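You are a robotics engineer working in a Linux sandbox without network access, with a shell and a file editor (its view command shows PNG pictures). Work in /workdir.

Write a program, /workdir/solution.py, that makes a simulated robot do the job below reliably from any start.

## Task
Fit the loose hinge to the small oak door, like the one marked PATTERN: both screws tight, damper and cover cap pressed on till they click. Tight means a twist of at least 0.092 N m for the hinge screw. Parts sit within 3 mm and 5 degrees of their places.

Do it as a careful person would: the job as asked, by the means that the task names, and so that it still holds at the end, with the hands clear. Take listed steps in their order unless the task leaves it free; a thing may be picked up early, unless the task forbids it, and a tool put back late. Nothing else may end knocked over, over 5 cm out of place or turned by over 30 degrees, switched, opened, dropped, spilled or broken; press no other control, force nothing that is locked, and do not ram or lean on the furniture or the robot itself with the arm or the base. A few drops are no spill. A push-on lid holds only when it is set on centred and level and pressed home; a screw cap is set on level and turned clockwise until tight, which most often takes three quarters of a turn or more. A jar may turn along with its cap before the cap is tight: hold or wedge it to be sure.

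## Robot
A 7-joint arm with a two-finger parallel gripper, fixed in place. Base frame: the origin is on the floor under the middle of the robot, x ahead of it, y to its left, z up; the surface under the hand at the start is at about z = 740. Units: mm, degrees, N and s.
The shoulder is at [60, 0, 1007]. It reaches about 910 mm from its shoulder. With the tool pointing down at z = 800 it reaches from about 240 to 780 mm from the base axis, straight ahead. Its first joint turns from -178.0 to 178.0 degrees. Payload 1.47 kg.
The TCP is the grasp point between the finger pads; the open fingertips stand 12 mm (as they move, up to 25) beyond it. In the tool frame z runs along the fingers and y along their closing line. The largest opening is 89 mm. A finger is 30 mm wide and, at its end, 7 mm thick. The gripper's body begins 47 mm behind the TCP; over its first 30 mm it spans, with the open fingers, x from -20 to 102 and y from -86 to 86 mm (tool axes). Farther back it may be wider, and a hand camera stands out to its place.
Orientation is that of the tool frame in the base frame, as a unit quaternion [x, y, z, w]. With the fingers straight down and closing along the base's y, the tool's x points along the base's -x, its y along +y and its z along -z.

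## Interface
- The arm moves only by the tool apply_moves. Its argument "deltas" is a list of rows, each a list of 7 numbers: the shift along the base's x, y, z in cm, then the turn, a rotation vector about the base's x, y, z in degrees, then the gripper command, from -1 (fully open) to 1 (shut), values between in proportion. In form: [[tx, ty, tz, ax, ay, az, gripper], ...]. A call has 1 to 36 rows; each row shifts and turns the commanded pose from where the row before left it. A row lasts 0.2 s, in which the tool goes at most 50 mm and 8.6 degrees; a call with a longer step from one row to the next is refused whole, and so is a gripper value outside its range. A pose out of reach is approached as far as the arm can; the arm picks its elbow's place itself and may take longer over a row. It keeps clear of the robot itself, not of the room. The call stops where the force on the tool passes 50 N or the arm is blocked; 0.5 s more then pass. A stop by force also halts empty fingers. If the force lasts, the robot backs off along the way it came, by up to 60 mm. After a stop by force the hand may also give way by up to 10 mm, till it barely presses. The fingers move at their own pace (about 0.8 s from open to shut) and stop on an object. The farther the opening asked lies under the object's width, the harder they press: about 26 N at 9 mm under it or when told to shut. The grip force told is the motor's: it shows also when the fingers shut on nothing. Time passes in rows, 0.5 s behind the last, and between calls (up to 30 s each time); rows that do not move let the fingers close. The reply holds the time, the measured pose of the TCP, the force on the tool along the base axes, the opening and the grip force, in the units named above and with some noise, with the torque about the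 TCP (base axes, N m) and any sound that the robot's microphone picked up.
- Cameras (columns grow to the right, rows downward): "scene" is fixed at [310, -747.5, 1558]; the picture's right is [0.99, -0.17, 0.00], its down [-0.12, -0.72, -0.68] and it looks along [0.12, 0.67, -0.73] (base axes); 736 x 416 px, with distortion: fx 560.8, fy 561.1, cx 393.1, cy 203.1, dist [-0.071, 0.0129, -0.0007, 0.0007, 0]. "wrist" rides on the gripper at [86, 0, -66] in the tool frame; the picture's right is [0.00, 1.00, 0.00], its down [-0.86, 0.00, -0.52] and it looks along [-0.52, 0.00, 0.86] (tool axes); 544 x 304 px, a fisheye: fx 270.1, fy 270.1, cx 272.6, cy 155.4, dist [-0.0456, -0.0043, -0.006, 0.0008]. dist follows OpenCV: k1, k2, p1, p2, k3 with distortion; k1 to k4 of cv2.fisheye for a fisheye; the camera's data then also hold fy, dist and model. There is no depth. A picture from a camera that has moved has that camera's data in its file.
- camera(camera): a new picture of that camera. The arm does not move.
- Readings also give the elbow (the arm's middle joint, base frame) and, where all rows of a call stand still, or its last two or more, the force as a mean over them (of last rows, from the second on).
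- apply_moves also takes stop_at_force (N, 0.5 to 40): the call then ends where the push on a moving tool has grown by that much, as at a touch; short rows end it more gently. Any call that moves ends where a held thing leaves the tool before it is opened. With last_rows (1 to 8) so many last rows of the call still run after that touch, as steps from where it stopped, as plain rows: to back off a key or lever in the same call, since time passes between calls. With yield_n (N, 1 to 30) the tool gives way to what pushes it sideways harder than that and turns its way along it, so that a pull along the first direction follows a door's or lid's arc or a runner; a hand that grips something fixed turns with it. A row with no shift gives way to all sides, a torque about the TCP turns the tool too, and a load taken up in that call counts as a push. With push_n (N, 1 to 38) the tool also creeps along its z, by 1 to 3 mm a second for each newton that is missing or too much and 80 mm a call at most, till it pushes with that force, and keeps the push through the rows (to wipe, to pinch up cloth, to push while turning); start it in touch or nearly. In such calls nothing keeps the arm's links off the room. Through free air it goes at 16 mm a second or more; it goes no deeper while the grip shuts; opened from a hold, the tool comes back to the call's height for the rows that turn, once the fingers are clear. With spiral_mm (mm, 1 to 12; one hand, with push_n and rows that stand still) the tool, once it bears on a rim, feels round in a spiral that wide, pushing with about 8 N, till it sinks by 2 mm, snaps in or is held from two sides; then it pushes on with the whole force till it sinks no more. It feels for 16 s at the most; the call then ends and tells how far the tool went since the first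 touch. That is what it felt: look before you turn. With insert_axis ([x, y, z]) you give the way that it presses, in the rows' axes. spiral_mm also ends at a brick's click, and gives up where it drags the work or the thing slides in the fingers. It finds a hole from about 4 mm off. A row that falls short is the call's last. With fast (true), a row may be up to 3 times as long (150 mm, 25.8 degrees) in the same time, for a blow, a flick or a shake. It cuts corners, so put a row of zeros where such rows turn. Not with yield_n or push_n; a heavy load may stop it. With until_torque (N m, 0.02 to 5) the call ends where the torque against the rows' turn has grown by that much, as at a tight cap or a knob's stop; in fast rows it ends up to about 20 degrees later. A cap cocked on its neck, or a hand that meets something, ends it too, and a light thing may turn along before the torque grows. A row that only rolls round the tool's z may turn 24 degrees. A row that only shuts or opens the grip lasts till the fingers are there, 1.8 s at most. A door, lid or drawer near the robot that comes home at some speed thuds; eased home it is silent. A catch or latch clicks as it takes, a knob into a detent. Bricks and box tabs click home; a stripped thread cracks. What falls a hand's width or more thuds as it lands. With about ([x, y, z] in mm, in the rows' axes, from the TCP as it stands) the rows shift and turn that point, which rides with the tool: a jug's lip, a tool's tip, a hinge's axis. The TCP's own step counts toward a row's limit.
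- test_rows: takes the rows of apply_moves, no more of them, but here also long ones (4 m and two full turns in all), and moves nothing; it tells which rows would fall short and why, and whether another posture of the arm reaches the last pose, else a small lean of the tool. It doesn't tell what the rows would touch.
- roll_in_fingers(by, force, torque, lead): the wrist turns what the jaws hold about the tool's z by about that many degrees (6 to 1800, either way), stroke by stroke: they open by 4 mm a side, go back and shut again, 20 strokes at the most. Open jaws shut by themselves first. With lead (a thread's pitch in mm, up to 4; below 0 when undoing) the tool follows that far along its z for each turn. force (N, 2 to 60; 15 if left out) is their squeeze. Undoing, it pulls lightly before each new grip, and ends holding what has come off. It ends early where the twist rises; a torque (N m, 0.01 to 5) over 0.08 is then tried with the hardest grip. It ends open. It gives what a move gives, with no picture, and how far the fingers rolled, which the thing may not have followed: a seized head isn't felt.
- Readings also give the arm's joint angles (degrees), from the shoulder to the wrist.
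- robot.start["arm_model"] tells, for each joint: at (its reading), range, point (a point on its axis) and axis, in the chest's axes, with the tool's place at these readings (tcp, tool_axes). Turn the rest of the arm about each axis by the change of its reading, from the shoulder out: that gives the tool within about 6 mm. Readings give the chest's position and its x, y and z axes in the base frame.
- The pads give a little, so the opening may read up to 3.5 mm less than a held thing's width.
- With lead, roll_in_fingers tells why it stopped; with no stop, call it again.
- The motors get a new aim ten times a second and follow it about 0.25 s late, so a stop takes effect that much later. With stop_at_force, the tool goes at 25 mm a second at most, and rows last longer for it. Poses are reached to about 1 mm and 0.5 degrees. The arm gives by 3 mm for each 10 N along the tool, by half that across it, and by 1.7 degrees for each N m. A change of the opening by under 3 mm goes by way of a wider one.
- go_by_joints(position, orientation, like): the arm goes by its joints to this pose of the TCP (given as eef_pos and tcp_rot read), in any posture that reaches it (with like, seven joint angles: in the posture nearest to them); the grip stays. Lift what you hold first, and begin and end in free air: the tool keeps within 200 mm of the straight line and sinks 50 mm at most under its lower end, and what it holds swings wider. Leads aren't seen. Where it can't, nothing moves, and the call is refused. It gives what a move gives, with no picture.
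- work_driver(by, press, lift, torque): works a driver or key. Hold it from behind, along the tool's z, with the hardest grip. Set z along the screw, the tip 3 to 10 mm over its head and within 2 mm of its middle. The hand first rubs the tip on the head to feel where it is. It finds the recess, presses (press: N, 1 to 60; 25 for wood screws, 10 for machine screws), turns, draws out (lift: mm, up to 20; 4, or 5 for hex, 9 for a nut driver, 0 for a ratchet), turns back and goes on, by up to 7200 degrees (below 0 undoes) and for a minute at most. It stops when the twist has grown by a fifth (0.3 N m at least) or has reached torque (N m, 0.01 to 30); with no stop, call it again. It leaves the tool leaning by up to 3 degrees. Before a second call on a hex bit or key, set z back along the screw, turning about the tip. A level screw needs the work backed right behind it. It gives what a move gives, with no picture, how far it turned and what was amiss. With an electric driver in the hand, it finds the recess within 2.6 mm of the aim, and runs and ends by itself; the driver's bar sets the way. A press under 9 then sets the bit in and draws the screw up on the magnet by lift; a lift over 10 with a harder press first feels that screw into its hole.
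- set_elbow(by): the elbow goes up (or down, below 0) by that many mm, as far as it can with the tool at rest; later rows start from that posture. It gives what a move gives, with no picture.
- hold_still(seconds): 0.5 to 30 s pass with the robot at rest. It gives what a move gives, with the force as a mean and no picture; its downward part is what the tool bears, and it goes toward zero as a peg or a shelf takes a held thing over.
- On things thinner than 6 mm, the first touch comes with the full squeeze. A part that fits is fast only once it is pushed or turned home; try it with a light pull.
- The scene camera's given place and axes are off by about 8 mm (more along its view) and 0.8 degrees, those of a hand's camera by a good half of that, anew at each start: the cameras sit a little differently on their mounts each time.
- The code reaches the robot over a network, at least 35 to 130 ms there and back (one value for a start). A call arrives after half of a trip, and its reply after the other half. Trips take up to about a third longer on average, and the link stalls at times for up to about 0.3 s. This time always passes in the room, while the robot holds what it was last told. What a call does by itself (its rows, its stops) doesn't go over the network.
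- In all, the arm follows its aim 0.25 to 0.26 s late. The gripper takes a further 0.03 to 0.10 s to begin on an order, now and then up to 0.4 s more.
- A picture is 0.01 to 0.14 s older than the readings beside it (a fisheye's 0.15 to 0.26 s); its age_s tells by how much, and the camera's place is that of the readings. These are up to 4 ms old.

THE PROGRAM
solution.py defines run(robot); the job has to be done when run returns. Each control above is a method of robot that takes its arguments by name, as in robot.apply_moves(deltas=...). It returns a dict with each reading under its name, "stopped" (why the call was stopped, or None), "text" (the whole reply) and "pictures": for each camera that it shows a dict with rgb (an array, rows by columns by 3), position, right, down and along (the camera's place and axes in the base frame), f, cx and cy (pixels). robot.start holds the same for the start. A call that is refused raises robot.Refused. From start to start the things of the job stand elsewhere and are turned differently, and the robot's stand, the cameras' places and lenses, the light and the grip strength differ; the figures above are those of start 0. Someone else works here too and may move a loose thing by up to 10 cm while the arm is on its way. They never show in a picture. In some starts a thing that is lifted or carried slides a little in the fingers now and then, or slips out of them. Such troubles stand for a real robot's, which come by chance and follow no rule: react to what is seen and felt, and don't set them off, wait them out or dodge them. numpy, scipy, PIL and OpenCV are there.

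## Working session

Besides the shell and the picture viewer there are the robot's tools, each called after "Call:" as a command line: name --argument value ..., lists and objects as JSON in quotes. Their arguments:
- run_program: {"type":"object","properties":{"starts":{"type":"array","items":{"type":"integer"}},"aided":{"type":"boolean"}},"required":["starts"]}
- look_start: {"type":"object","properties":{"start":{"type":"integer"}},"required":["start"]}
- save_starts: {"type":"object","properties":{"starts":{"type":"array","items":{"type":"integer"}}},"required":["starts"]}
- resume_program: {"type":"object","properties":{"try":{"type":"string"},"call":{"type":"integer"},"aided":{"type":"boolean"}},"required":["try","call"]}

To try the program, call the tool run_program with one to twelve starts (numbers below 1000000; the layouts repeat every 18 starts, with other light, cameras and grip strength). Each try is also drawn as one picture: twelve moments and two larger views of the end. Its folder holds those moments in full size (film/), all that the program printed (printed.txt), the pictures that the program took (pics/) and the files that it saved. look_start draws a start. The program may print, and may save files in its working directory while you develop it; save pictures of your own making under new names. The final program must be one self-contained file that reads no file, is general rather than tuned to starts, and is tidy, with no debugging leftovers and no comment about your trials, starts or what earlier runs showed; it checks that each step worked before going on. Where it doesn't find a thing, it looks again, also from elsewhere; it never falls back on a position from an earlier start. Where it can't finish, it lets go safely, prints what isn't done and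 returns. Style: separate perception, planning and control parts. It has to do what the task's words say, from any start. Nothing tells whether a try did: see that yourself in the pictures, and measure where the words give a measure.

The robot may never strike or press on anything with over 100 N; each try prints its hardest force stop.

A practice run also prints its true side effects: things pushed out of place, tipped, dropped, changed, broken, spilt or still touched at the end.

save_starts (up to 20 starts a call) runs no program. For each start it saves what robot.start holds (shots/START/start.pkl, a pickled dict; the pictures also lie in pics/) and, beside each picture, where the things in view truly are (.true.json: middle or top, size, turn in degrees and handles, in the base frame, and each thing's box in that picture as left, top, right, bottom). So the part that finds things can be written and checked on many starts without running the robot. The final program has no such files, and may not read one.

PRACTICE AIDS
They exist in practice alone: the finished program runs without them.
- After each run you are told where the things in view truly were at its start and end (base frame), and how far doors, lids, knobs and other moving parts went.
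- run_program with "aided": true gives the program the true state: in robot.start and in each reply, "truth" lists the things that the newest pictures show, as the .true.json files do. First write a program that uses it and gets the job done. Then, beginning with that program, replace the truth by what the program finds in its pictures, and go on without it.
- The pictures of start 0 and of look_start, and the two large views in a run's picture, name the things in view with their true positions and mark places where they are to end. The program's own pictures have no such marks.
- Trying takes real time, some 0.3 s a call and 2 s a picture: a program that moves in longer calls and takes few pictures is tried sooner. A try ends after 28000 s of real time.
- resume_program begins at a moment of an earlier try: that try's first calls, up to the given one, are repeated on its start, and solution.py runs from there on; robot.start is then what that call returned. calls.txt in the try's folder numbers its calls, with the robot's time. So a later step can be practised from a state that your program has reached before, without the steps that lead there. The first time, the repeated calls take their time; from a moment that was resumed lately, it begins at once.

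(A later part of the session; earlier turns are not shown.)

```bash
cd /workdir && cat src/00_head.py src/10_shapes.py src/20_view.py
```

```text
"""Fit a cup hinge to a door: seat it, drive both screws tight, clip on the damper and the cover cap.

The file has five parts: geometry, shapes of the things, perception, planning, and control with the job itself.
Lengths are in mm, angles in degrees, poses are 4 x 4 matrices in the base frame unless named otherwise.
"""
import itertools
from contextlib import suppress
from copy import copy
from dataclasses import dataclass, replace
from functools import cache, cached_property, partial
from typing import Callable

import cv2
import numpy as np
from scipy.spatial import ConvexHull
from scipy.spatial.transform import Rotation

# ======================================================================================================================
# Geometry
# ======================================================================================================================

X, Y, Z = np.eye(3)


def rot(vector):
    return Rotation.from_rotvec(np.asarray(vector, float), degrees=True).as_matrix()


def rotvec(matrix):
    return Rotation.from_matrix(matrix).as_rotvec(degrees=True)


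def pose(position=(0, 0, 0), rotation=np.eye(3)):
    result = np.eye(4)
    result[:3, :3], result[:3, 3] = rotation, position
    return result


def shift(x=0.0, y=0.0, z=0.0):
    return pose((x, y, z))


def turn(x=0.0, y=0.0, z=0.0):
    return pose(rotation=rot((x, y, z)))


def inverse(frame):
    return pose(-frame[:3, :3].T @ frame[:3, 3], frame[:3, :3].T)


def apply(frame, points):
    return np.asarray(points, float) @ frame[:3, :3].T + frame[:3, 3]


def norm(vectors):
    return np.linalg.norm(vectors, axis=-1)


def unit(vectors):
    return vectors / (norm(vectors)[..., None] + 1e-12)


def wrap(angle):
    return (angle + 180) % 360 - 180


def bearing(vector):
    return np.degrees(np.arctan2(vector[..., 1], vector[..., 0]))


def angle_between(a, b):
    return np.degrees(np.arccos(np.clip(unit(a) @ unit(b), -1, 1)))


def distance(frame, other):
    return norm(frame[:3, 3] - other[:3, 3])


def hand_down(heading, pitch=0.0):
    """Tool orientation with the fingers down and the camera's side towards heading; pitch swings the tips that way."""
    return rot(heading * Z) @ np.diag([1.0, -1, -1]) @ rot(pitch * Y)


def heading_of(tool):
    """The heading of a tool pose (or of many) that points roughly down."""
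    return np.degrees(np.arctan2(tool[..., 0, 1] + tool[..., 1, 0], tool[..., 0, 0] - tool[..., 1, 1]))


def lattice(*axes):
    return np.stack(np.meshgrid(*axes, indexing="ij"), -1).astype(float)


def score_of(entry):
    return entry[0]


class Trouble(Exception):
    """A step did not work."""


class Slip(Trouble):
    """What the fingers held has left them."""


# ======================================================================================================================
# Shapes of the things
# ======================================================================================================================

@dataclass(frozen=True, eq=False)
class Shape:
    """Boxes (x0, x1, y0, y1, z0, z1), level rings (x, y, z, radius) and rods (end, end, radius) in a thing's frame.

    The bulk is made of further rods, which take up room but give no reliable edges; the hull, if there is one, is a
    part with facets.
    """
    name: str
    boxes: tuple = ()
    rings: tuple = ()
    rods: tuple = ()
    bulk: tuple = ()
    hull: ConvexHull = None
    spacing: float = 2.0

    @cache
    def cloud(self, spacing=1.2):
        """Points that fill the shape."""
        points = [box_points(box, spacing) for box in self.boxes]
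        for first, last, radius in self.rods + self.bulk:
            ring = circle(np.subtract(last, first), 1, spacing / radius)[0]
            points += [centre + size * ring for centre in line(first, last, spacing) for size in line(0, radius, spacing)]
        return np.concatenate(points)

    @cached_property
    def middle(self):
        points = self.cloud(20)
        return (points.min(0) + points.max(0)) / 2

    @cached_property
    def size(self):
        return np.ptp(self.cloud(20), axis=0).max()

    def hides(self, points, eye):
        """Which of the points lie behind the shape, seen from the eye."""
        boxes, sight = np.reshape(self.boxes, (-1, 1, 3, 2)), unit(eye - points)
        crossings = (boxes - points[..., None]) / (sight[..., None] + 1e-9)
        hidden = (crossings.max(3).min(2) > np.maximum(crossings.min(3).max(2), 0.3)).any(0)
        for first, last, radius in self.rods + self.bulk:
            length, axis = norm(np.subtract(last, first)), unit(np.subtract(last, first))
            height, climb = (points - first) @ axis, sight @ axis + 1e-9
            offset, drift = points - first - height[:, None] * axis, sight - climb[:, None] * axis
            near, far = np.sort([-height / climb, (length - height) / climb], 0)
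            closest = np.clip(-(offset * drift).sum(1) / (norm(drift) ** 2 + 1e-9), np.maximum(near, 0.3), far)
            hidden |= (far > 0.3) & (norm(offset + closest[:, None] * drift) < radius - 0.2)
        return hidden

    @cached_property
    def creases(self):
        """Points and directions of the rings and of those box edges that don't lie flat in another box's face."""
        boxes, parts = np.reshape(self.boxes, (-1, 3, 2)), []
        for box in boxes:
            for first, last in itertools.combinations(np.array(list(itertools.product(*box)), float), 2):
                if np.count_nonzero(first - last) == 1:
                    points, directions = stroke(first, last, self.spacing)
                    round_about = points[:, None, None] + box_points((-0.01, 0.01) * 3, 1)[:, None]
                    filled = ((round_about > boxes[..., 0]) & (round_about < boxes[..., 1])).all(3).any(2).sum(1)
                    parts.append((points[filled % 4 > 0], directions[filled % 4 > 0]))
        for *centre, radius in self.rings:
            ring, directions = circle(Z, radius, 2)
            parts.append((ring + centre, directions))
        return parts

    def outline(self, eye):
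        """Points on the edges that show from the eye, and the edges' directions there."""
        parts = list(self.creases)
        for *ends, radius in self.rods:
            first, last = np.array(ends, float)
            side = radius * unit(np.cross(last - first, eye - first))
            for end, other, offset in ((first, last, side), (last, first, -side)):
                ring, directions = circle(end - other, radius, self.spacing)
                shown = ((eye - end) @ (end - other) > 0) | (ring @ (eye - end) > 0)
                parts += [(end + ring[shown], directions[shown]), stroke(end + offset, other + offset, self.spacing)]
        points, directions = map(np.concatenate, zip(*parts))
        shown = ~self.hides(points, eye)
        parts = [(points[shown], directions[shown])] + ([] if self.hull is None else facet_edges(self.hull, eye))
        return map(np.concatenate, zip(*parts))


def line(first, last, spacing):
    return np.linspace(first, last, int(np.linalg.norm(np.subtract(last, first)) / spacing) + 2)


def stroke(first, last, spacing):
    """Points between two ends, and the direction at each."""
    points = line(first, last, spacing)
    return (points[1:] + points[:-1]) / 2, unit(np.diff(points, axis=0))


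def facet_edges(hull, eye):
    """The strokes along a convex body's outline and along its sharp creases, as far as they show from the eye."""
    facing, normals = hull.equations @ (*eye, 1) > 0, hull.equations[:, :3]
    return [stroke(*hull.points[np.delete(hull.simplices[face], corner)], 2)
            for face in np.flatnonzero(facing) for corner, other in enumerate(hull.neighbors[face])
            if not facing[other] or (face < other and normals[face] @ normals[other] < 0.98)]


def circle(axis, radius, spacing):
    """Points round the origin and the directions along the circle."""
    axis = unit(np.asarray(axis, float))
    angles = np.linspace(0, 360, max(12, int(2 * np.pi * radius / spacing)), endpoint=False)
    spokes = rot(angles[:, None] * axis) @ unit(np.cross(axis, Y))
    return radius * spokes, np.cross(axis, spokes)


def box_points(box, spacing):
    return lattice(*(line(low, high, spacing) for low, high in np.reshape(box, (3, 2)))).reshape(-1, 3)


def over(points, boxes, margin=0):
    """Which of the points lie over any of the boxes, widened by the margin."""
    x, y, _ = points.T
    return np.min([np.max([box[0] - x, x - box[1], box[2] - y, y - box[3]], 0) for box in boxes], 0) < margin


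# The jig's frame has its origin on the table under the door's cup hole, y towards the PATTERN hinge, z up.
TABLE_HEIGHT = 740
JIG = Shape("jig", spacing=6, rings=((0, 0, 30.5, 17.1), (6, 24, 30.5, 2.3), (6, -24, 30.5, 2.3)), boxes=(
    (-22.6, 124.8, -58.2, 238.2, 12, 30.4),   # door
    (-86, 141.3, -75.3, 255.3, 1.2, 12),      # base board
    (-85.3, -64.6, -75, 255, 12, 38.2),       # front rail
    (124.9, 140.7, -75, 255, 12, 28),         # back rail
    (10.3, 90.3, -75, -59, 12, 30.5),         # side blocks
    (10.3, 90.3, 238.8, 255, 12, 30.5),
    (38.5, 62.5, -75.3, -46, 31.5, 33.5),     # clamps
    (38.5, 62.5, 225.6, 255.3, 31.5, 33.5),
    (-84.8, 56.5, -155.3, -104.8, 1, 13.8),   # stand of the screwdriver
    (15.5, 56, -155, -105, 13.8, 60.4),
    (5, 145.8, 290, 350.6, 1.2, 6),           # rest for the hinge
    (35.2, 50.5, 290, 350.6, 6, 22.4)))
CUP_RADIUS, CUP_FLOOR, FLANGE_STEP = 17.5, 19, 3.6
TABLE = (-355, 465, -400, 425)
KEEP_OUT = ((68, 176, -600, -199, 0, 19), (69, 165, -600, -204, 0, 42), (69, 130, -600, -303, 0, 54),   # the lamp board
            (197, 415, -600, -242, 0, 330))                                                            # and its sign
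GLINTING = ((36, 65, -77, -44), (36, 65, 223, 257), (-22, 20, 144, 216))   # the clamps and the pattern's flange
# Where a part that slips out would be hard to get at: the cups, the hinges, the slot behind the front rail, the stand.
PITFALLS = ((-22, 20, -20, 20), (-22, 20, 160, 200), (-95, 25, -40, 40), (-95, 25, 140, 220), (-70, -20, -75, 255),
            (-90, 90, -190, -75), (0, 75, -170, -90))
WAYPOINTS = ((-120, -60, 0), (-120, 80, 0), (-120, 270, 0), (45, 0, 0), (45, 80, 0), (60, 260, 0), (120, -60, 0))
HINGE_PLACE, PATTERN_PLACE = shift(0, 0, 31.5), shift(0, 180, 31.5)
SCREW_PLACES = shift(6, 24, 35), shift(6, -24, 35)
DRIVER_PLACE, STAND_DEPTH = shift(35.5, -130, 6) @ turn(z=22.5), 54
SWAY = (-25, 96, -190, -70, 235, 235)   # covers the screwdriver where it sticks, leaning any way, in the mouth of its stand

# The hinge's frame has its origin in the middle of the cup, level with the flange's underside; the arm points to -x.
HINGE = Shape("hinge", rods=(((0, 0, 0), (0, 0, 0.7), 18.7),),
              bulk=(((0, 0, -11.5), (0, 0, 0), 17), ((-4, -2, 8.8), (-15, -2, 8.8), 4), ((-4, 2, 8.8), (-15, 2, 8.8), 4)),
              boxes=((-90, -15.1, -9, 9, 8.2, 21.1), (-3.2, 16.1, -32.1, -9.2, 0.6, 1.5), (-3.2, 16.1, 9.2, 32.1, 0.6, 1.5),
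                     (10.8, 16.1, -9.2, 9.2, 0.6, 1.5)),
              rings=((-31, 0, 21.1, 3.5), (-70, 0, 21.1, 3.5), (-50, 0, 21.4, 3.6), (6, 24, 1.5, 2.7), (6, -24, 1.5, 2.7)))
SCREW = Shape("screw", rods=(((0, 0, -15), (0, 0, -1.5), 2.6), ((0, 0, -1.5), (0, 0, 1.6), 4.6)), spacing=1)
DAMPER = Shape("damper", rods=(((14, 0, 15), (27, 0, 15), 2.8), ((27, 0, 15), (30, 0, 15), 4.3)), boxes=(
    (-13.9, 13.9, -11.9, 11.9, 9.6, 20.3), (-13.9, 13.9, -11.9, -9.6, 0, 9.6), (-13.9, 13.9, 9.6, 11.9, 0, 9.6)))
CAP = Shape("cover cap", boxes=(
    (-16.8, 16.8, -11.8, 11.8, 8.6, 12.3), (-16.8, 16.8, -11.8, -9.9, 0, 8.6), (-16.8, 16.8, 9.9, 11.8, 0, 8.6)))
HANDLE = np.array([rot(angle * Z) @ (radius, 0, z) for angle in np.arange(22.5, 360, 45)
                   for z, radius in ((101.8, 12.4), (112, 14.4), (161.2, 14.7), (171.4, 11.9), (174.4, 7))])
DRIVER = Shape("screwdriver", rods=(((0, 0, 0), (0, 0, 80), 2.8), ((0, 0, 82), (0, 0, 102.6), 10.3)),
               bulk=(((0, 0, 103), (0, 0, 174), 14),), hull=ConvexHull(HANDLE))
DAMPER_PLACE, CAP_PLACE = shift(-31, 0, 12.6), shift(-70, 0, 12.6)

# How each thing can rest on a level surface; upright first, upside down last.
SCREW_LYING, DRIVER_LYING, UPSIDE_DOWN = turn(y=80), turn(y=90), turn(x=180)
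CLIP_RESTS = (turn(), turn(y=-90), turn(x=90), turn(x=-90), UPSIDE_DOWN)
RESTS = {HINGE: (turn(y=-14),), SCREW: (turn(), SCREW_LYING), DAMPER: CLIP_RESTS, CAP: CLIP_RESTS, DRIVER: (DRIVER_LYING,)}

CAMERA_TILT = 31.1
CAMERA_MOUNT = shift(86, 0, -66) @ turn(y=-CAMERA_TILT) @ turn(z=90)
FULL_GAP = 89


def fingertip(gap):
    """How far the fingertips stand beyond the TCP."""
    return np.interp(gap, [24, 40, 60, FULL_GAP], [25, 24, 20.7, 12])


def finger_boxes(gap):
    tip, inner = fingertip(gap), gap / 2
    return [(-15, 15, *sorted((side * inner, side * (inner + thickness))), tip - far, tip - near)
            for side in (1, -1) for thickness, near, far in ((7, 0, 11), (14, 11, 42), (21, 42, 58), (42, 58, 80))]


@cache
def hand_points(gap):
    """Points of the fingers, their links, the gripper's body with its camera, and the wrist."""
    links = 58 + gap / 3
    body = ((-9, 9, -links, links, -77, -40), (-32, 32, -56, 56, -100, -46), (-40, 40, -56, 56, -185, -100),
            (-61, -30, -20, 20, -125, -84), (37, 114, -16, 16, -135, -66), (-41, 41, -41, 41, -300, -185))
    return np.concatenate([box_points(box, 4 + (box[3] - box[2]) / 3) for box in finger_boxes(gap)]
                          + [box_points(box, 21) for box in body])


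# ======================================================================================================================
# Perception
# ======================================================================================================================

def blur(image, sigma):
    return cv2.GaussianBlur(image, (0, 0), sigma)


def pick(image, pixels):
    """The image's values at pixel positions; zero outside of it."""
    flat = pixels.reshape(-1, 2).astype(np.float32)
    rows = np.pad(flat, ((0, 1024 - len(flat) % 1024), (0, 0))).reshape(-1, 1024, 2)
    values = cv2.remap(image, rows, None, cv2.INTER_LINEAR).reshape(-1, *image.shape[2:])
    return values[:len(flat)].reshape(pixels.shape[:-1] + image.shape[2:])


def doubled(directions):
    """Unit directions in a picture with their angle doubled, which makes opposite ones alike."""
    return np.stack([directions[..., 0] ** 2 - directions[..., 1] ** 2, 2 * directions.prod(-1)], -1)


class Camera:
    """What is learnt about a camera on the way: its true mount, and the tint that it gives the grey table."""

    def __init__(self):
        self.mount, self.tint = CAMERA_MOUNT, np.zeros(3, np.float32)


class View:
    """A picture with its camera; for the hand's camera also the tool's pose and the finger gap."""

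    def __init__(self, picture, camera, tcp=None, gap=None):
        self.rgb, self.camera, self.gap, self.softened = picture["rgb"], camera, gap, {}
        self.focal, self.centre = np.array([picture["f"], picture["fy"]]), np.array([picture["cx"], picture["cy"]])
        self.distortion, self.fisheye = np.array(picture["dist"]), picture["model"] == "fisheye"
        axes = rot(rotvec(np.array([picture["right"], picture["down"], picture["along"]]).T))
        self.tool = pose(picture["position"], axes) @ inverse(CAMERA_MOUNT)
        if tcp is not None:
            self.tool[:3, 3] = tcp

    @property
    def frame(self):
        return self.tool @ self.camera.mount

    @property
    def eye(self):
        return self.frame[:3, 3]

    def pixels(self, points):
        """Where points given in the camera's own frame show."""
        k, sideways = self.distortion, points[..., :2]
        radius = np.hypot(points[..., :1], points[..., 1:2]) + 1e-9
        angle = np.minimum(np.arctan2(radius, points[..., 2:]), 1.3)
        if self.fisheye:
            ideal = sideways * (angle / radius * np.polyval([*k[::-1], 1], angle ** 2))
        else:
            flat, square = sideways * np.tan(angle) / radius, np.tan(angle) ** 2
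            ideal = flat * (np.polyval([k[4], k[1], k[0], 1], square) + 2 * flat @ k[[3, 2], None]) + square * k[[3, 2]]
        return ideal * self.focal + self.centre

    def project(self, points):
        return self.pixels(apply(inverse(self.frame), points))

    def rays(self, pixels):
        """The directions in which the hand's camera sees these pixels."""
        flat = cv2.fisheye.undistortPoints(((pixels - self.centre) / self.focal)[None], np.eye(3), self.distortion)[0]
        return np.c_[flat, np.ones(len(flat))] @ self.frame[:3, :3].T

    def sample(self, image, points):
        return pick(image, self.project(points))

    def scale(self, point):
        """Pixels per mm at a point."""
        return self.focal[0] / norm(point - self.eye)

    @cached_property
    def open(self):
        """1 where the room shows, 0 on the fingers and beyond the lens."""
        mask = np.full(self.rgb.shape[:2], not self.fisheye, np.uint8)
        if self.fisheye:
            cv2.circle(mask, np.rint(self.centre).astype(int), int(0.99 * self.focal[0]), 1, -1)
            for box in finger_boxes(self.gap):
                corners = self.pixels(apply(inverse(self.camera.mount), box_points(box, 15)))
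                cv2.fillConvexPoly(mask, cv2.convexHull(np.rint(corners).astype(np.int32)), 0)
        return cv2.erode(mask, np.ones((3, 3)), borderValue=0).astype(np.float32)

    @cached_property
    def colours(self):
        """Logarithmic brightness, yellowness and redness."""
        red, green, blue = np.log(blur(self.rgb.astype(np.float32), 0.6) + 12).transpose(2, 0, 1)
        return np.dstack([(red + green + blue) / 3, green - blue, red - green])

    @property
    def true_colours(self):
        return self.colours - self.camera.tint

    @cached_property
    def edges(self):
        """The doubled direction across the edge at each pixel, scaled by how much it stands out from its neighbours."""
        along_x, along_y = (cv2.Scharr(self.colours, -1, *order, scale=1 / 32) for order in ((1, 0), (0, 1)))
        strength = (along_x ** 2 + along_y ** 2).sum(2)
        field = np.dstack([(along_x ** 2 - along_y ** 2).sum(2), 2 * (along_x * along_y).sum(2)])
        return field * (self.open / np.sqrt((strength + 2e-4) * (blur(strength, 2.5) + 4e-4)))[..., None]

    def soft_edges(self, sigma):
        sigma = round(2 * sigma) / 2
        if sigma not in self.softened:
            self.softened[sigma] = blur(self.edges, sigma) * (1 + sigma ** 2) ** 0.5 if sigma else self.edges
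        return self.softened[sigma]


def nudge(frame, step, anchor):
    """The frame shifted by step[:3] and turned by step[3:6], along the anchor's axes and about its origin."""
    return anchor @ pose(step[:3], rot(step[3:6])) @ inverse(anchor) @ frame


def traced(shape, frame, view):
    """The shape's edge points in sight, their pixels and the directions across the edges in the picture."""
    points, directions = shape.outline(apply(inverse(frame), view.eye))
    pixels = view.project(apply(frame, points))
    across = unit(view.project(apply(frame, points + 0.1 * directions)) - pixels) @ [[0, 1], [-1, 0]]
    shown = pick(view.open, pixels) > 0.5
    return points[shown], pixels[shown], across[shown]


def without_edges(view, placed):
    """The view with the edges of the placed shapes blanked out, and the faint ones that are left counted twice."""
    weights = np.full(view.open.shape, 2, np.float32)
    for shape, frame in placed:
        for pixel in traced(replace(shape, spacing=0.5), frame, view)[1]:
            cv2.circle(weights, np.rint(16 * pixel).astype(int), 24, 0, -1, shift=4)
    result = copy(view)
    result.edges, result.softened = view.edges * weights[..., None], {}
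    return result


def edge_scores(shape, frames, views, slack=0.0):
    """How well the shape's edges match the pictures, for frames that lie near each other; slack is in mm."""
    frames = np.asarray(frames)
    middle, total, count = frames[len(frames) // 2], np.zeros(len(frames)), 20
    for view in views:
        points, _, across = traced(shape, middle, view)
        field = view.soft_edges(slack * view.scale(middle[:3, 3]))
        seen = inverse(view.frame) @ frames
        pixels = view.pixels(points @ seen[:, :3, :3].transpose(0, 2, 1) + seen[:, None, :3, 3])
        total += np.einsum("fpk,pk->f", pick(field, pixels), doubled(across))
        count += len(points)
    return total / count


def match_edges(shape, frame, view, reach):
    """For each edge point, the picture's edge within about reach pixels: points, normals, line offsets and weights."""
    points, pixels, across = traced(shape, frame, view)
    steps = np.arange(-2 * reach - 1, 2 * reach + 1.1, 0.5)
    profile = np.einsum("psk,pk->ps", pick(view.edges, pixels[:, None] + steps[:, None] * across[:, None]), doubled(across))
    before, here, after = profile[:, :-4], profile[:, 2:-2], profile[:, 4:]
    peaks = np.minimum(here, 1.2) * (here >= np.maximum(profile[:, 1:-3], profile[:, 3:-1])) * (here > 0.15)
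    best = np.arange(len(points)), np.argmax(peaks * np.exp(-0.5 * (steps[2:-2] / reach) ** 2), 1)
    between = np.clip((after - before) / np.maximum(4 * here - 2 * after - 2 * before, 1e-3), -0.5, 0.5)
    return points, across, (pixels * across).sum(1) + steps[2:-2][best[1]] + between[best], peaks[best]


def align(shape, frame, views, spread, reaches=(4, 3, 2, 1.5, 1, 1), anchor=None, mount_spread=np.zeros(6)):
    """Pull the shape's edges onto those in the pictures, and return its frame.

    The spreads say how far the frame (see nudge) and the camera's mount may be off; the camera takes the better mount.
    """
    anchor = pose(apply(frame, shape.middle)) if anchor is None else anchor
    spread = np.r_[spread, mount_spread]
    free, step = np.flatnonzero(spread), np.zeros(12)

    def seen_as(view, step):
        return nudge(nudge(frame, step, anchor), step[6:], view.frame)

    def errors(step):
        return np.concatenate([(view.project(apply(seen_as(view, step), points)) * across).sum(1) - offsets
                               for view, (points, across, offsets, _) in zip(views, matches)])

    for reach in reaches:
        matches = [match_edges(shape, seen_as(view, step), view, reach) for view in views]
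        trust, error = np.concatenate([match[3] for match in matches]), errors(step)
        slopes = np.stack([(errors(step + 0.01 * np.eye(12)[k]) - error) / 0.01 for k in free], 1)
        change = np.zeros(len(free))
        for _ in range(4):
            weighted = slopes.T * trust / (1 + ((error + slopes @ change) / (0.6 * reach)) ** 2) / 2
            change = -np.linalg.solve(weighted @ slopes + np.diag(spread[free] ** -2.0),
                                      weighted @ error + step[free] / spread[free] ** 2)
        step[free] += change
    views[0].camera.mount = views[0].camera.mount @ inverse(pose(step[6:9], rot(step[9:])))
    return nudge(frame, step, anchor)


def guess_jig(views):
    """The two likeliest frames of the jig, from the colours of its pine frame and its oak door seen from above."""
    cell, half, centre = 6.0, 56, np.array([30.0, 95, 0])
    ground = lattice(*[np.arange(-1200, 1200, cell)] * 2, [TABLE_HEIGHT + 22])[:, :, 0]
    tints, cover = 0, 0.3
    for view in views:
        shown = view.sample(view.open, ground)
        tint = view.sample(blur(view.colours, 1), ground)[..., 1:] * (shown[..., None] * np.float32([1, 1.5]))
        tints += np.clip(tint - blur(tint, 12) * (shown / (blur(shown, 12) + 1e-3))[..., None], -0.25, 0.25)
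        cover += shown[..., None]
    x, y = np.moveaxis(lattice(*[np.arange(-half, half + 1) * cell] * 2) + centre[:2], -1, 0)
    template = np.zeros((*x.shape, 2), np.float32)
    for box in JIG.boxes[::-1]:
        template[(x > box[0]) & (x < box[1]) & (y > box[2]) & (y < box[3])] = (0.35, 0.5) if box is JIG.boxes[0] else (0.55, 0.35)
    template = blur(template, 0.8) - blur(template, 5)
    found = []
    for heading in range(0, 360, 4):
        turned = cv2.warpAffine(template, cv2.getRotationMatrix2D((half, half), heading, 1), x.shape)
        _, score, _, (column, row) = cv2.minMaxLoc(cv2.matchTemplate(tints / cover, turned, cv2.TM_CCORR))
        place = shift(*ground[row + half, column + half, :2], TABLE_HEIGHT)
        found.append((score, place @ turn(z=heading) @ pose(-centre)))
    frames = [frame for _, frame in sorted(found, key=score_of, reverse=True)]
    return frames[0], next(frame for frame in frames if angle_between(frame[:3, 0], frames[0][:3, 0]) > 25)


def find_jig(views):
    """The jig's frame, the correction of the camera's mount, and how well the edges match with both."""
    results = []
    for guess in guess_jig(views):
        frames = [nudge(guess, (x, y, 0, 0, 0, heading), guess @ pose(JIG.middle))
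                  for x, y, heading in itertools.product(range(-15, 16, 5), range(-15, 16, 5), (-3, -1.5, 0, 1.5, 3))]
        results += zip(edge_scores(JIG, frames, views, slack=4), frames)
    return calibrate(max(results, key=score_of)[1], views, (8, 6, 4, 3, 2, 1.5, 1))


def calibrate(jig, views, reaches):
    """Fit the jig's frame and the camera's mount together; the camera takes the new mount."""
    jig = align(JIG, jig, views, (10, 10, 5, 0, 0, 3), reaches, mount_spread=(5, 5, 8, 1, 1, 1))
    return jig, edge_scores(JIG, [jig], views)[0]
```

```bash
cd /workdir && cat src/40_arm.py src/50_job.py src/90_run.py
```

```text
# ======================================================================================================================
# Control
# ======================================================================================================================

class Arm:
    """Moves the hand, and keeps track of the pose and the opening that it was last told."""

    def __init__(self, robot):
        self.robot, self.reading, self.camera = robot, robot.start, Camera()
        self.aim, self.opening, self.holding, self.clicks = self.tool, FULL_GAP, False, 0

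    @property
    def tool(self):
        return pose(self.reading["eef_pos"], Rotation.from_quat(self.reading["tcp_rot"]).as_matrix())

    @property
    def gap(self):
        return self.reading["finger_gap"]

    @property
    def empty(self):
        """Whether the fingers have shut on nothing."""
        return self.gap < 1.5

    @property
    def angles(self):
        return self.reading["joint angles"]

    @property
    def load(self):
        """The upward force on the hand."""
        return self.reading.get("mean force", self.reading["wrist_force"])[2]

    def _take(self, reply, poses, guarded=False):
        """Take in the reply to a move through the poses; True where it went to its end."""
        self.reading, stopped = reply, reply["stopped"]
        self.clicks += any(sound in reply.get("heard", "") for sound in ("snap", "click"))
        lost = "left the tool" in (stopped or "") or (self.holding and self.empty)
        self.holding = self.opening == 0 and not self.empty
        if not (stopped or lost or "out of reach" in reply["text"]):
            self.aim = poses[-1]
            return True
        tool = self.tool
        passed = [self.aim] + [step for pair in zip([self.aim, *poses], poses) for step in between(*pair, 6)]
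        nearest = min(passed, key=lambda step: distance(step, tool) + 40 * np.linalg.norm((step - tool)[:3, :3]))
        self.aim = nearest if "the row's line" in (stopped or "") else tool
        if lost:
            raise Slip("it slipped out of the fingers")
        if not (stopped and guarded):
            raise Trouble(f"the arm did not get there ({stopped or 'out of reach'})")
        return False

    def move(self, *path, step=45, swing=8.4, rest=0, **guard):
        """Follow a path of poses and finger openings, in rows of at most step mm and swing degrees, then rest some rows.

        Returns False where the guard ended the move early.
        """
        states = [(self.aim, self.opening)]
        for goal in path:
            tool, opening = states[-1]
            if np.isscalar(goal):
                states.append((tool, goal))
            else:
                count = max(distance(tool, goal) / step, norm(rotvec(goal[:3, :3] @ tool[:3, :3].T)) / swing)
                states += [(passed, opening) for passed in between(tool, goal, int(np.ceil(count - 1e-3)))]
        states += states[-1:] * rest
        for at in range(1, len(states), 36):
            tools, openings = zip(*states[at:at + 36])
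            rows = [[*((last - first)[:3, 3] / 10).tolist(), *rotvec(last[:3, :3] @ first[:3, :3].T).tolist(),
                     float(np.clip(1 - 2 * opening / FULL_GAP, -1, 1))]
                    for first, last, opening in zip([self.aim, *tools], tools, openings)]
            self.opening = openings[-1]
            if not self._take(self.robot.apply_moves(deltas=rows, **guard), tools, bool(guard)):
                return False
        return True

    def swing(self, path, posture):
        """Go to the path's end by the joints, or along the path where that is refused."""
        try:
            self._take(self.robot.go_by_joints(position=path[-1][:3, 3].tolist(), like=posture.tolist(),
                                               orientation=Rotation.from_matrix(path[-1][:3, :3]).as_quat().tolist()), path)
        except self.robot.Refused:
            self.move(*path[::3], path[-1])

    def lift(self, height, **options):
        return self.move(shift(z=height) @ self.aim, **options)

    def touch(self, depth, force=4):
        """Go down slowly by at most depth; True at a touch.

        Each stop shifts the commanded pose a little, unannounced; so the aim is first drawn towards the measured pose.
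        """
        start, self.aim = self.aim, between(self.aim, self.tool, 2)[0]
        return not self.move(shift(z=-1) @ start, shift(z=-depth) @ start, step=max(0.6, depth / 28), stop_at_force=force)

    def grip(self, opening):
        if opening != self.opening:
            self.move(opening)

    def look(self):
        self.move(self.aim, rest=1)
        return View(self.robot.camera(camera="wrist")["pictures"]["wrist"], self.camera, self.reading["eef_pos"], self.gap)

    def overview(self):
        return View(self.robot.camera(camera="scene")["pictures"]["scene"], Camera())


# ======================================================================================================================
# The job
# ======================================================================================================================

LEAD, THREAD, RECESS = 2.0, 10, 3   # the screw's advance in a turn, its way in, and the depth of its cross
HEAD = 2                            # from the middle of the screw's head to its top
TIGHT = 0.25                        # N m, with a good margin over what the hinge screw needs


def helix(frame, turns, hold, push=0.0, floor=-np.inf):
    """Tool poses that turn a screw in from its frame, pressing on by push mm but sinking no lower than floor."""
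    return [frame @ shift(z=max(floor, LEAD * (angle - turns[0]) / 360 - push)) @ turn(z=angle) @ hold for angle in turns]


class Job:
    """The steps of fitting the hinge. Each checks its own result and may be run again after a Trouble."""

    def __init__(self, worker):
        self.worker, self.arm, self.scene = worker, worker.arm, worker.scene
        self.cup = self.scene.jig @ HINGE_PLACE
        self.holes = {screw: self.scene.jig @ place for screw, place in zip(self.scene.screws, SCREW_PLACES)}
        self.proud = {}        # how far each started screw still stands out
        self.fast = set()      # the screws that are tight and the clips that have clicked

    def fits_at(self, thing, frame):
        """A test of whether a hold lets the hand put the thing in that frame and open there."""
        planner = self.worker.planner(thing)
        return lambda hold: planner.free([frame @ hold, shift(z=HOVER) @ frame @ hold], GRIPS[thing.shape][0].width + 10).all()

    def hinge_sits(self, skew):
        """Whether the hinge is seen to be in its hole, and less than skew out of square."""
        self.worker.locate(self.scene.hinge)
        frame = self.scene.hinge.frame
        return distance(frame, self.cup) < 2 and angle_between(frame[:3, 0], self.cup[:3, 0]) < skew

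    def seat_hinge(self):
        worker, hinge = self.worker, self.scene.hinge
        for _ in range(4):
            if self.hinge_sits(2.5):
                return
            worker.fetch(hinge, self.fits_at(hinge, self.cup))
            worker.insert(self.cup, 15, 8, 2)
            worker.release()
        raise Trouble("the hinge does not sit square in its hole")

    def square_hinge(self):
        """Setting the screws turns the hinge within their play; fingers that close on its arm turn it back."""
        arm, hinge = self.arm, self.scene.hinge
        for grip in itertools.islice(self.worker.planner(hinge).grips(replace(hinge, frame=self.cup), SQUARING_GRIPS), 3):
            if self.hinge_sits(1):
                return
            tool, opening = self.cup @ grip.hold, grip.width + grip.spare
            arm.grip(opening)
            self.worker.travel(backed_off(tool, HOVER))
            if arm.move(tool, step=4, stop_at_force=6):
                arm.move(0, opening)
            arm.lift(HOVER, step=12)

    def check_hinge(self):
        if not self.hinge_sits(4):
            raise Trouble("the hinge does not sit square in its hole")

    def bites(self):
        """Whether the held screw withstands a light pull."""
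        seated = self.arm.tool
        self.arm.move(shift(z=2.5) @ seated, rest=3)
        load = self.arm.load
        self.arm.move(seated)
        return load < -2

    def start_screw(self, screw, hole):
        """Set a screw into its hole and turn it with the fingers until its thread bites."""
        worker, planner, mouth = self.worker, self.worker.planner(screw), shift(z=THREAD) @ hole
        worker.locate(screw)
        worker.fetch(screw, lambda hold: len(planner.stroke(mouth, hold, 18)) > 5)
        turns = planner.stroke(mouth, worker.hold, 18)[:19]
        if len(turns) < 3:
            raise Trouble("the screw cannot be turned as it is held")
        mouth, turns = mouth @ turn(z=turns[0]), turns - turns[0]
        for place in worker.approaches(mouth, 14):
            height = worker.lower(place, 6, 3)
            if abs(height) < 1.6:
                self.proud[screw] = THREAD - LEAD * np.ptp(turns) / 360
                self.arm.move(*helix(place, turns, worker.hold, push=2 - height))
                if self.bites():
                    return worker.release(8, 14)
                del self.proud[screw]
                self.arm.move(*helix(shift(z=6) @ place, turns, worker.hold)[::-1])

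    def finger_stroke(self, screw, hole):
        """The most upright hold, clear of the flange, with which the fingers can turn the screw, and its turns."""
        planner = self.worker.planner(screw)
        choices = [(0, inset) for inset in SCREW_INSETS] + [(pitch, SCREW_INSETS[0]) for pitch in range(5, 31, 5)]
        holds = [shift(z=-0.5) @ pinch(0, *choice) for choice in choices]
        strokes = [planner.stroke(hole, hold, 15)[:19] for hold in holds]
        best = np.argmax([len(turns) * 0.97 ** pitch for turns, (pitch, _) in zip(strokes, choices)])
        if len(strokes[best]) < 3:
            raise Trouble("the fingers cannot turn the screw there")
        return holds[best], strokes[best]

    def feel_head(self, screw, hole, above):
        """Measure with the shut fingertips how far the screw stands out."""
        self.arm.move(above, 3)
        self.arm.touch(THREAD + 8)
        tips = inverse(hole) @ self.arm.tool @ shift(z=fingertip(0))
        self.proud[screw] = tips[:3, 3] @ tips[:3, 2] / tips[2, 2] - HEAD
        screw.frame = shift(z=self.proud[screw]) @ hole
        self.arm.move(above, 15)
        if self.proud[screw] < -1.5:
            del self.proud[screw]
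            raise Trouble("the screw is not in its hole")

    def run_down(self, screw, hole):
        """Turn the started screw in with the fingers, as long as they get a good hold of its head."""
        hold, turns = self.finger_stroke(screw, hole)
        upright = hold[2, 2] < -0.9999
        swing, least, sunk = (20, 2, 3.5) if upright else (8.4, 3.5, 5.8)
        turns = turns[::2] if upright else turns
        above = shift(z=THREAD + 8) @ hole @ turn(z=turns[0]) @ hold
        self.worker.travel(above)
        for _ in range(4):
            before = self.proud[screw]
            with suppress(Slip):
                for proud in np.arange(before, max(least, before - 6), -LEAD * np.ptp(turns) / 360):
                    height = max(0, proud - sunk)
                    back = [shift(z=height + 4) @ hole @ turn(z=angle) @ hold for angle in turns[::-1]]
                    forth = helix(shift(z=height) @ hole, turns, hold, 1, -height)
                    self.arm.move(shift(z=-4) @ back[-1], 0, *forth, 15, *back, step=4, swing=swing)
            self.arm.lift(8)
            self.feel_head(screw, hole, above)
            if not least + 1 < self.proud[screw] < before - 0.5:
                return

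    def set_screw(self, screw):
        if not self.proud:
            self.seat_hinge()   # until a screw holds it, any mishap may have shifted it
        if screw not in self.proud:
            self.start_screw(screw, self.holes[screw])
        self.arm.grip(15)
        self.run_down(screw, self.holes[screw])

    def drive(self, screw, hole):
        """Turn the screw with the held screwdriver, in quarter turns, until the twist says that it is tight."""
        worker, proud = self.worker, max(0, self.proud[screw])
        self.proud[screw] = min(proud + 2, THREAD)   # should this try fail, the next allows for a higher head
        bottom = shift(z=HEAD - RECESS) @ hole
        turns = worker.planner().stroke(bottom, worker.hold, 27)
        if len(turns) < 13:
            raise Trouble("the screwdriver cannot be turned as it is held")
        turns = turns[len(turns) // 2 - 6:][:13]
        bottom, turns, clear = bottom @ turn(z=turns[0]), turns - turns[0], proud + RECESS + 3
        for place in worker.approaches(bottom, 14):
            for _ in range(int(4 * (proud + 1.5) / LEAD)):
                height = worker.lower(place, clear, 4)
                if not -2 < height < proud + RECESS + 1:
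                    break
                if not self.arm.move(*helix(place, turns, worker.hold, 3 - height), swing=3.8, until_torque=TIGHT):
                    self.fast.add(screw)
                    return self.arm.lift(14, step=4)
                engaged = (worker.held_frame - place)[2, 3] < proud + 1
                self.arm.move(*helix(shift(z=clear + 1) @ place, turns, worker.hold)[::-1], step=4)
                if not engaged:
                    break

    def tighten(self):
        def suits(hold):
            """Room for the strokes, and reach to put the screwdriver back even after it has slid down in the fingers."""
            return (all(len(planner.stroke(self.holes[screw], hold, 27)) > 14 for screw in loose)
                    and planner.stand(shift(z=20) @ hold) is not None)

        worker, driver = self.worker, self.scene.driver
        planner, loose = worker.planner(driver), [screw for screw in self.holes if screw not in self.fast]
        if not loose:
            return
        worker.locate(driver)
        worker.fetch(driver, suits)
        worker.draw_out()
        for screw in loose:
            self.drive(screw, self.holes[screw])

    def put_driver_back(self):
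        worker, driver = self.worker, self.scene.driver
        if worker.held:
            worker.park()
        for _ in range(3):
            worker.locate(driver)
            if distance(driver.frame, self.scene.jig @ DRIVER_PLACE) < 4:
                return
            worker.rearrange(driver)
        raise Trouble("the screwdriver is not in its stand")

    def clip_on(self, clip, offset):
        """Press the damper or the cap onto the hinge's arm until it clicks, and see that it stays."""
        worker, seat = self.worker, self.scene.hinge.frame @ offset
        if clip not in self.fast:
            worker.locate(clip)
            worker.fetch(clip, self.fits_at(clip, seat))
            clicks = self.arm.clicks
            for place in worker.approaches(seat, 24):
                worker.lower(place, 11, 20)
                if self.arm.clicks > clicks:
                    break
            self.fast.add(clip)
            worker.release()
        if not shows(worker.look_at(clip.middle, 160, 2), clip.shape, seat):
            self.fast.remove(clip)
            raise Trouble(f"the {clip.shape.name} did not stay on")

    def steps(self):
        return [("seat the hinge", self.seat_hinge),
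                ("set the first screw", partial(self.set_screw, self.scene.screws[0])),
                ("set the second screw", partial(self.set_screw, self.scene.screws[1])),
                ("square the hinge", self.square_hinge),
                ("tighten the screws", self.tighten),
                ("put the screwdriver back", self.put_driver_back),
                ("check the fixed hinge", self.check_hinge),
                ("press the damper on", partial(self.clip_on, self.scene.damper, DAMPER_PLACE)),
                ("press the cover cap on", partial(self.clip_on, self.scene.cap, CAP_PLACE))]


def persist(worker, name, step, tries=15):
    """Run a step until it works, with the hand made empty and clear before each new try; False if it never does."""
    for attempt in range(tries):
        try:
            if attempt:
                worker.recover()
            step()
            return True
        except (Trouble, worker.arm.robot.Refused, ValueError) as trouble:   # the last where the pictures allow no fit
            print(f"While trying to {name}: {trouble}.")
    return False


def run(robot):
    worker = Worker(robot)
    home = worker.arm.tool
    if not persist(worker, "find the work", worker.get_bearings, 2):
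        print("Not done: the whole job.")
        return
    undone = list(itertools.dropwhile(lambda step: persist(worker, *step), Job(worker).steps()))
    persist(worker, "withdraw", partial(worker.withdraw, home), 3)
    print(f"Not done: {', '.join(name for name, _ in undone)}." if undone else "The hinge is fitted.")
```

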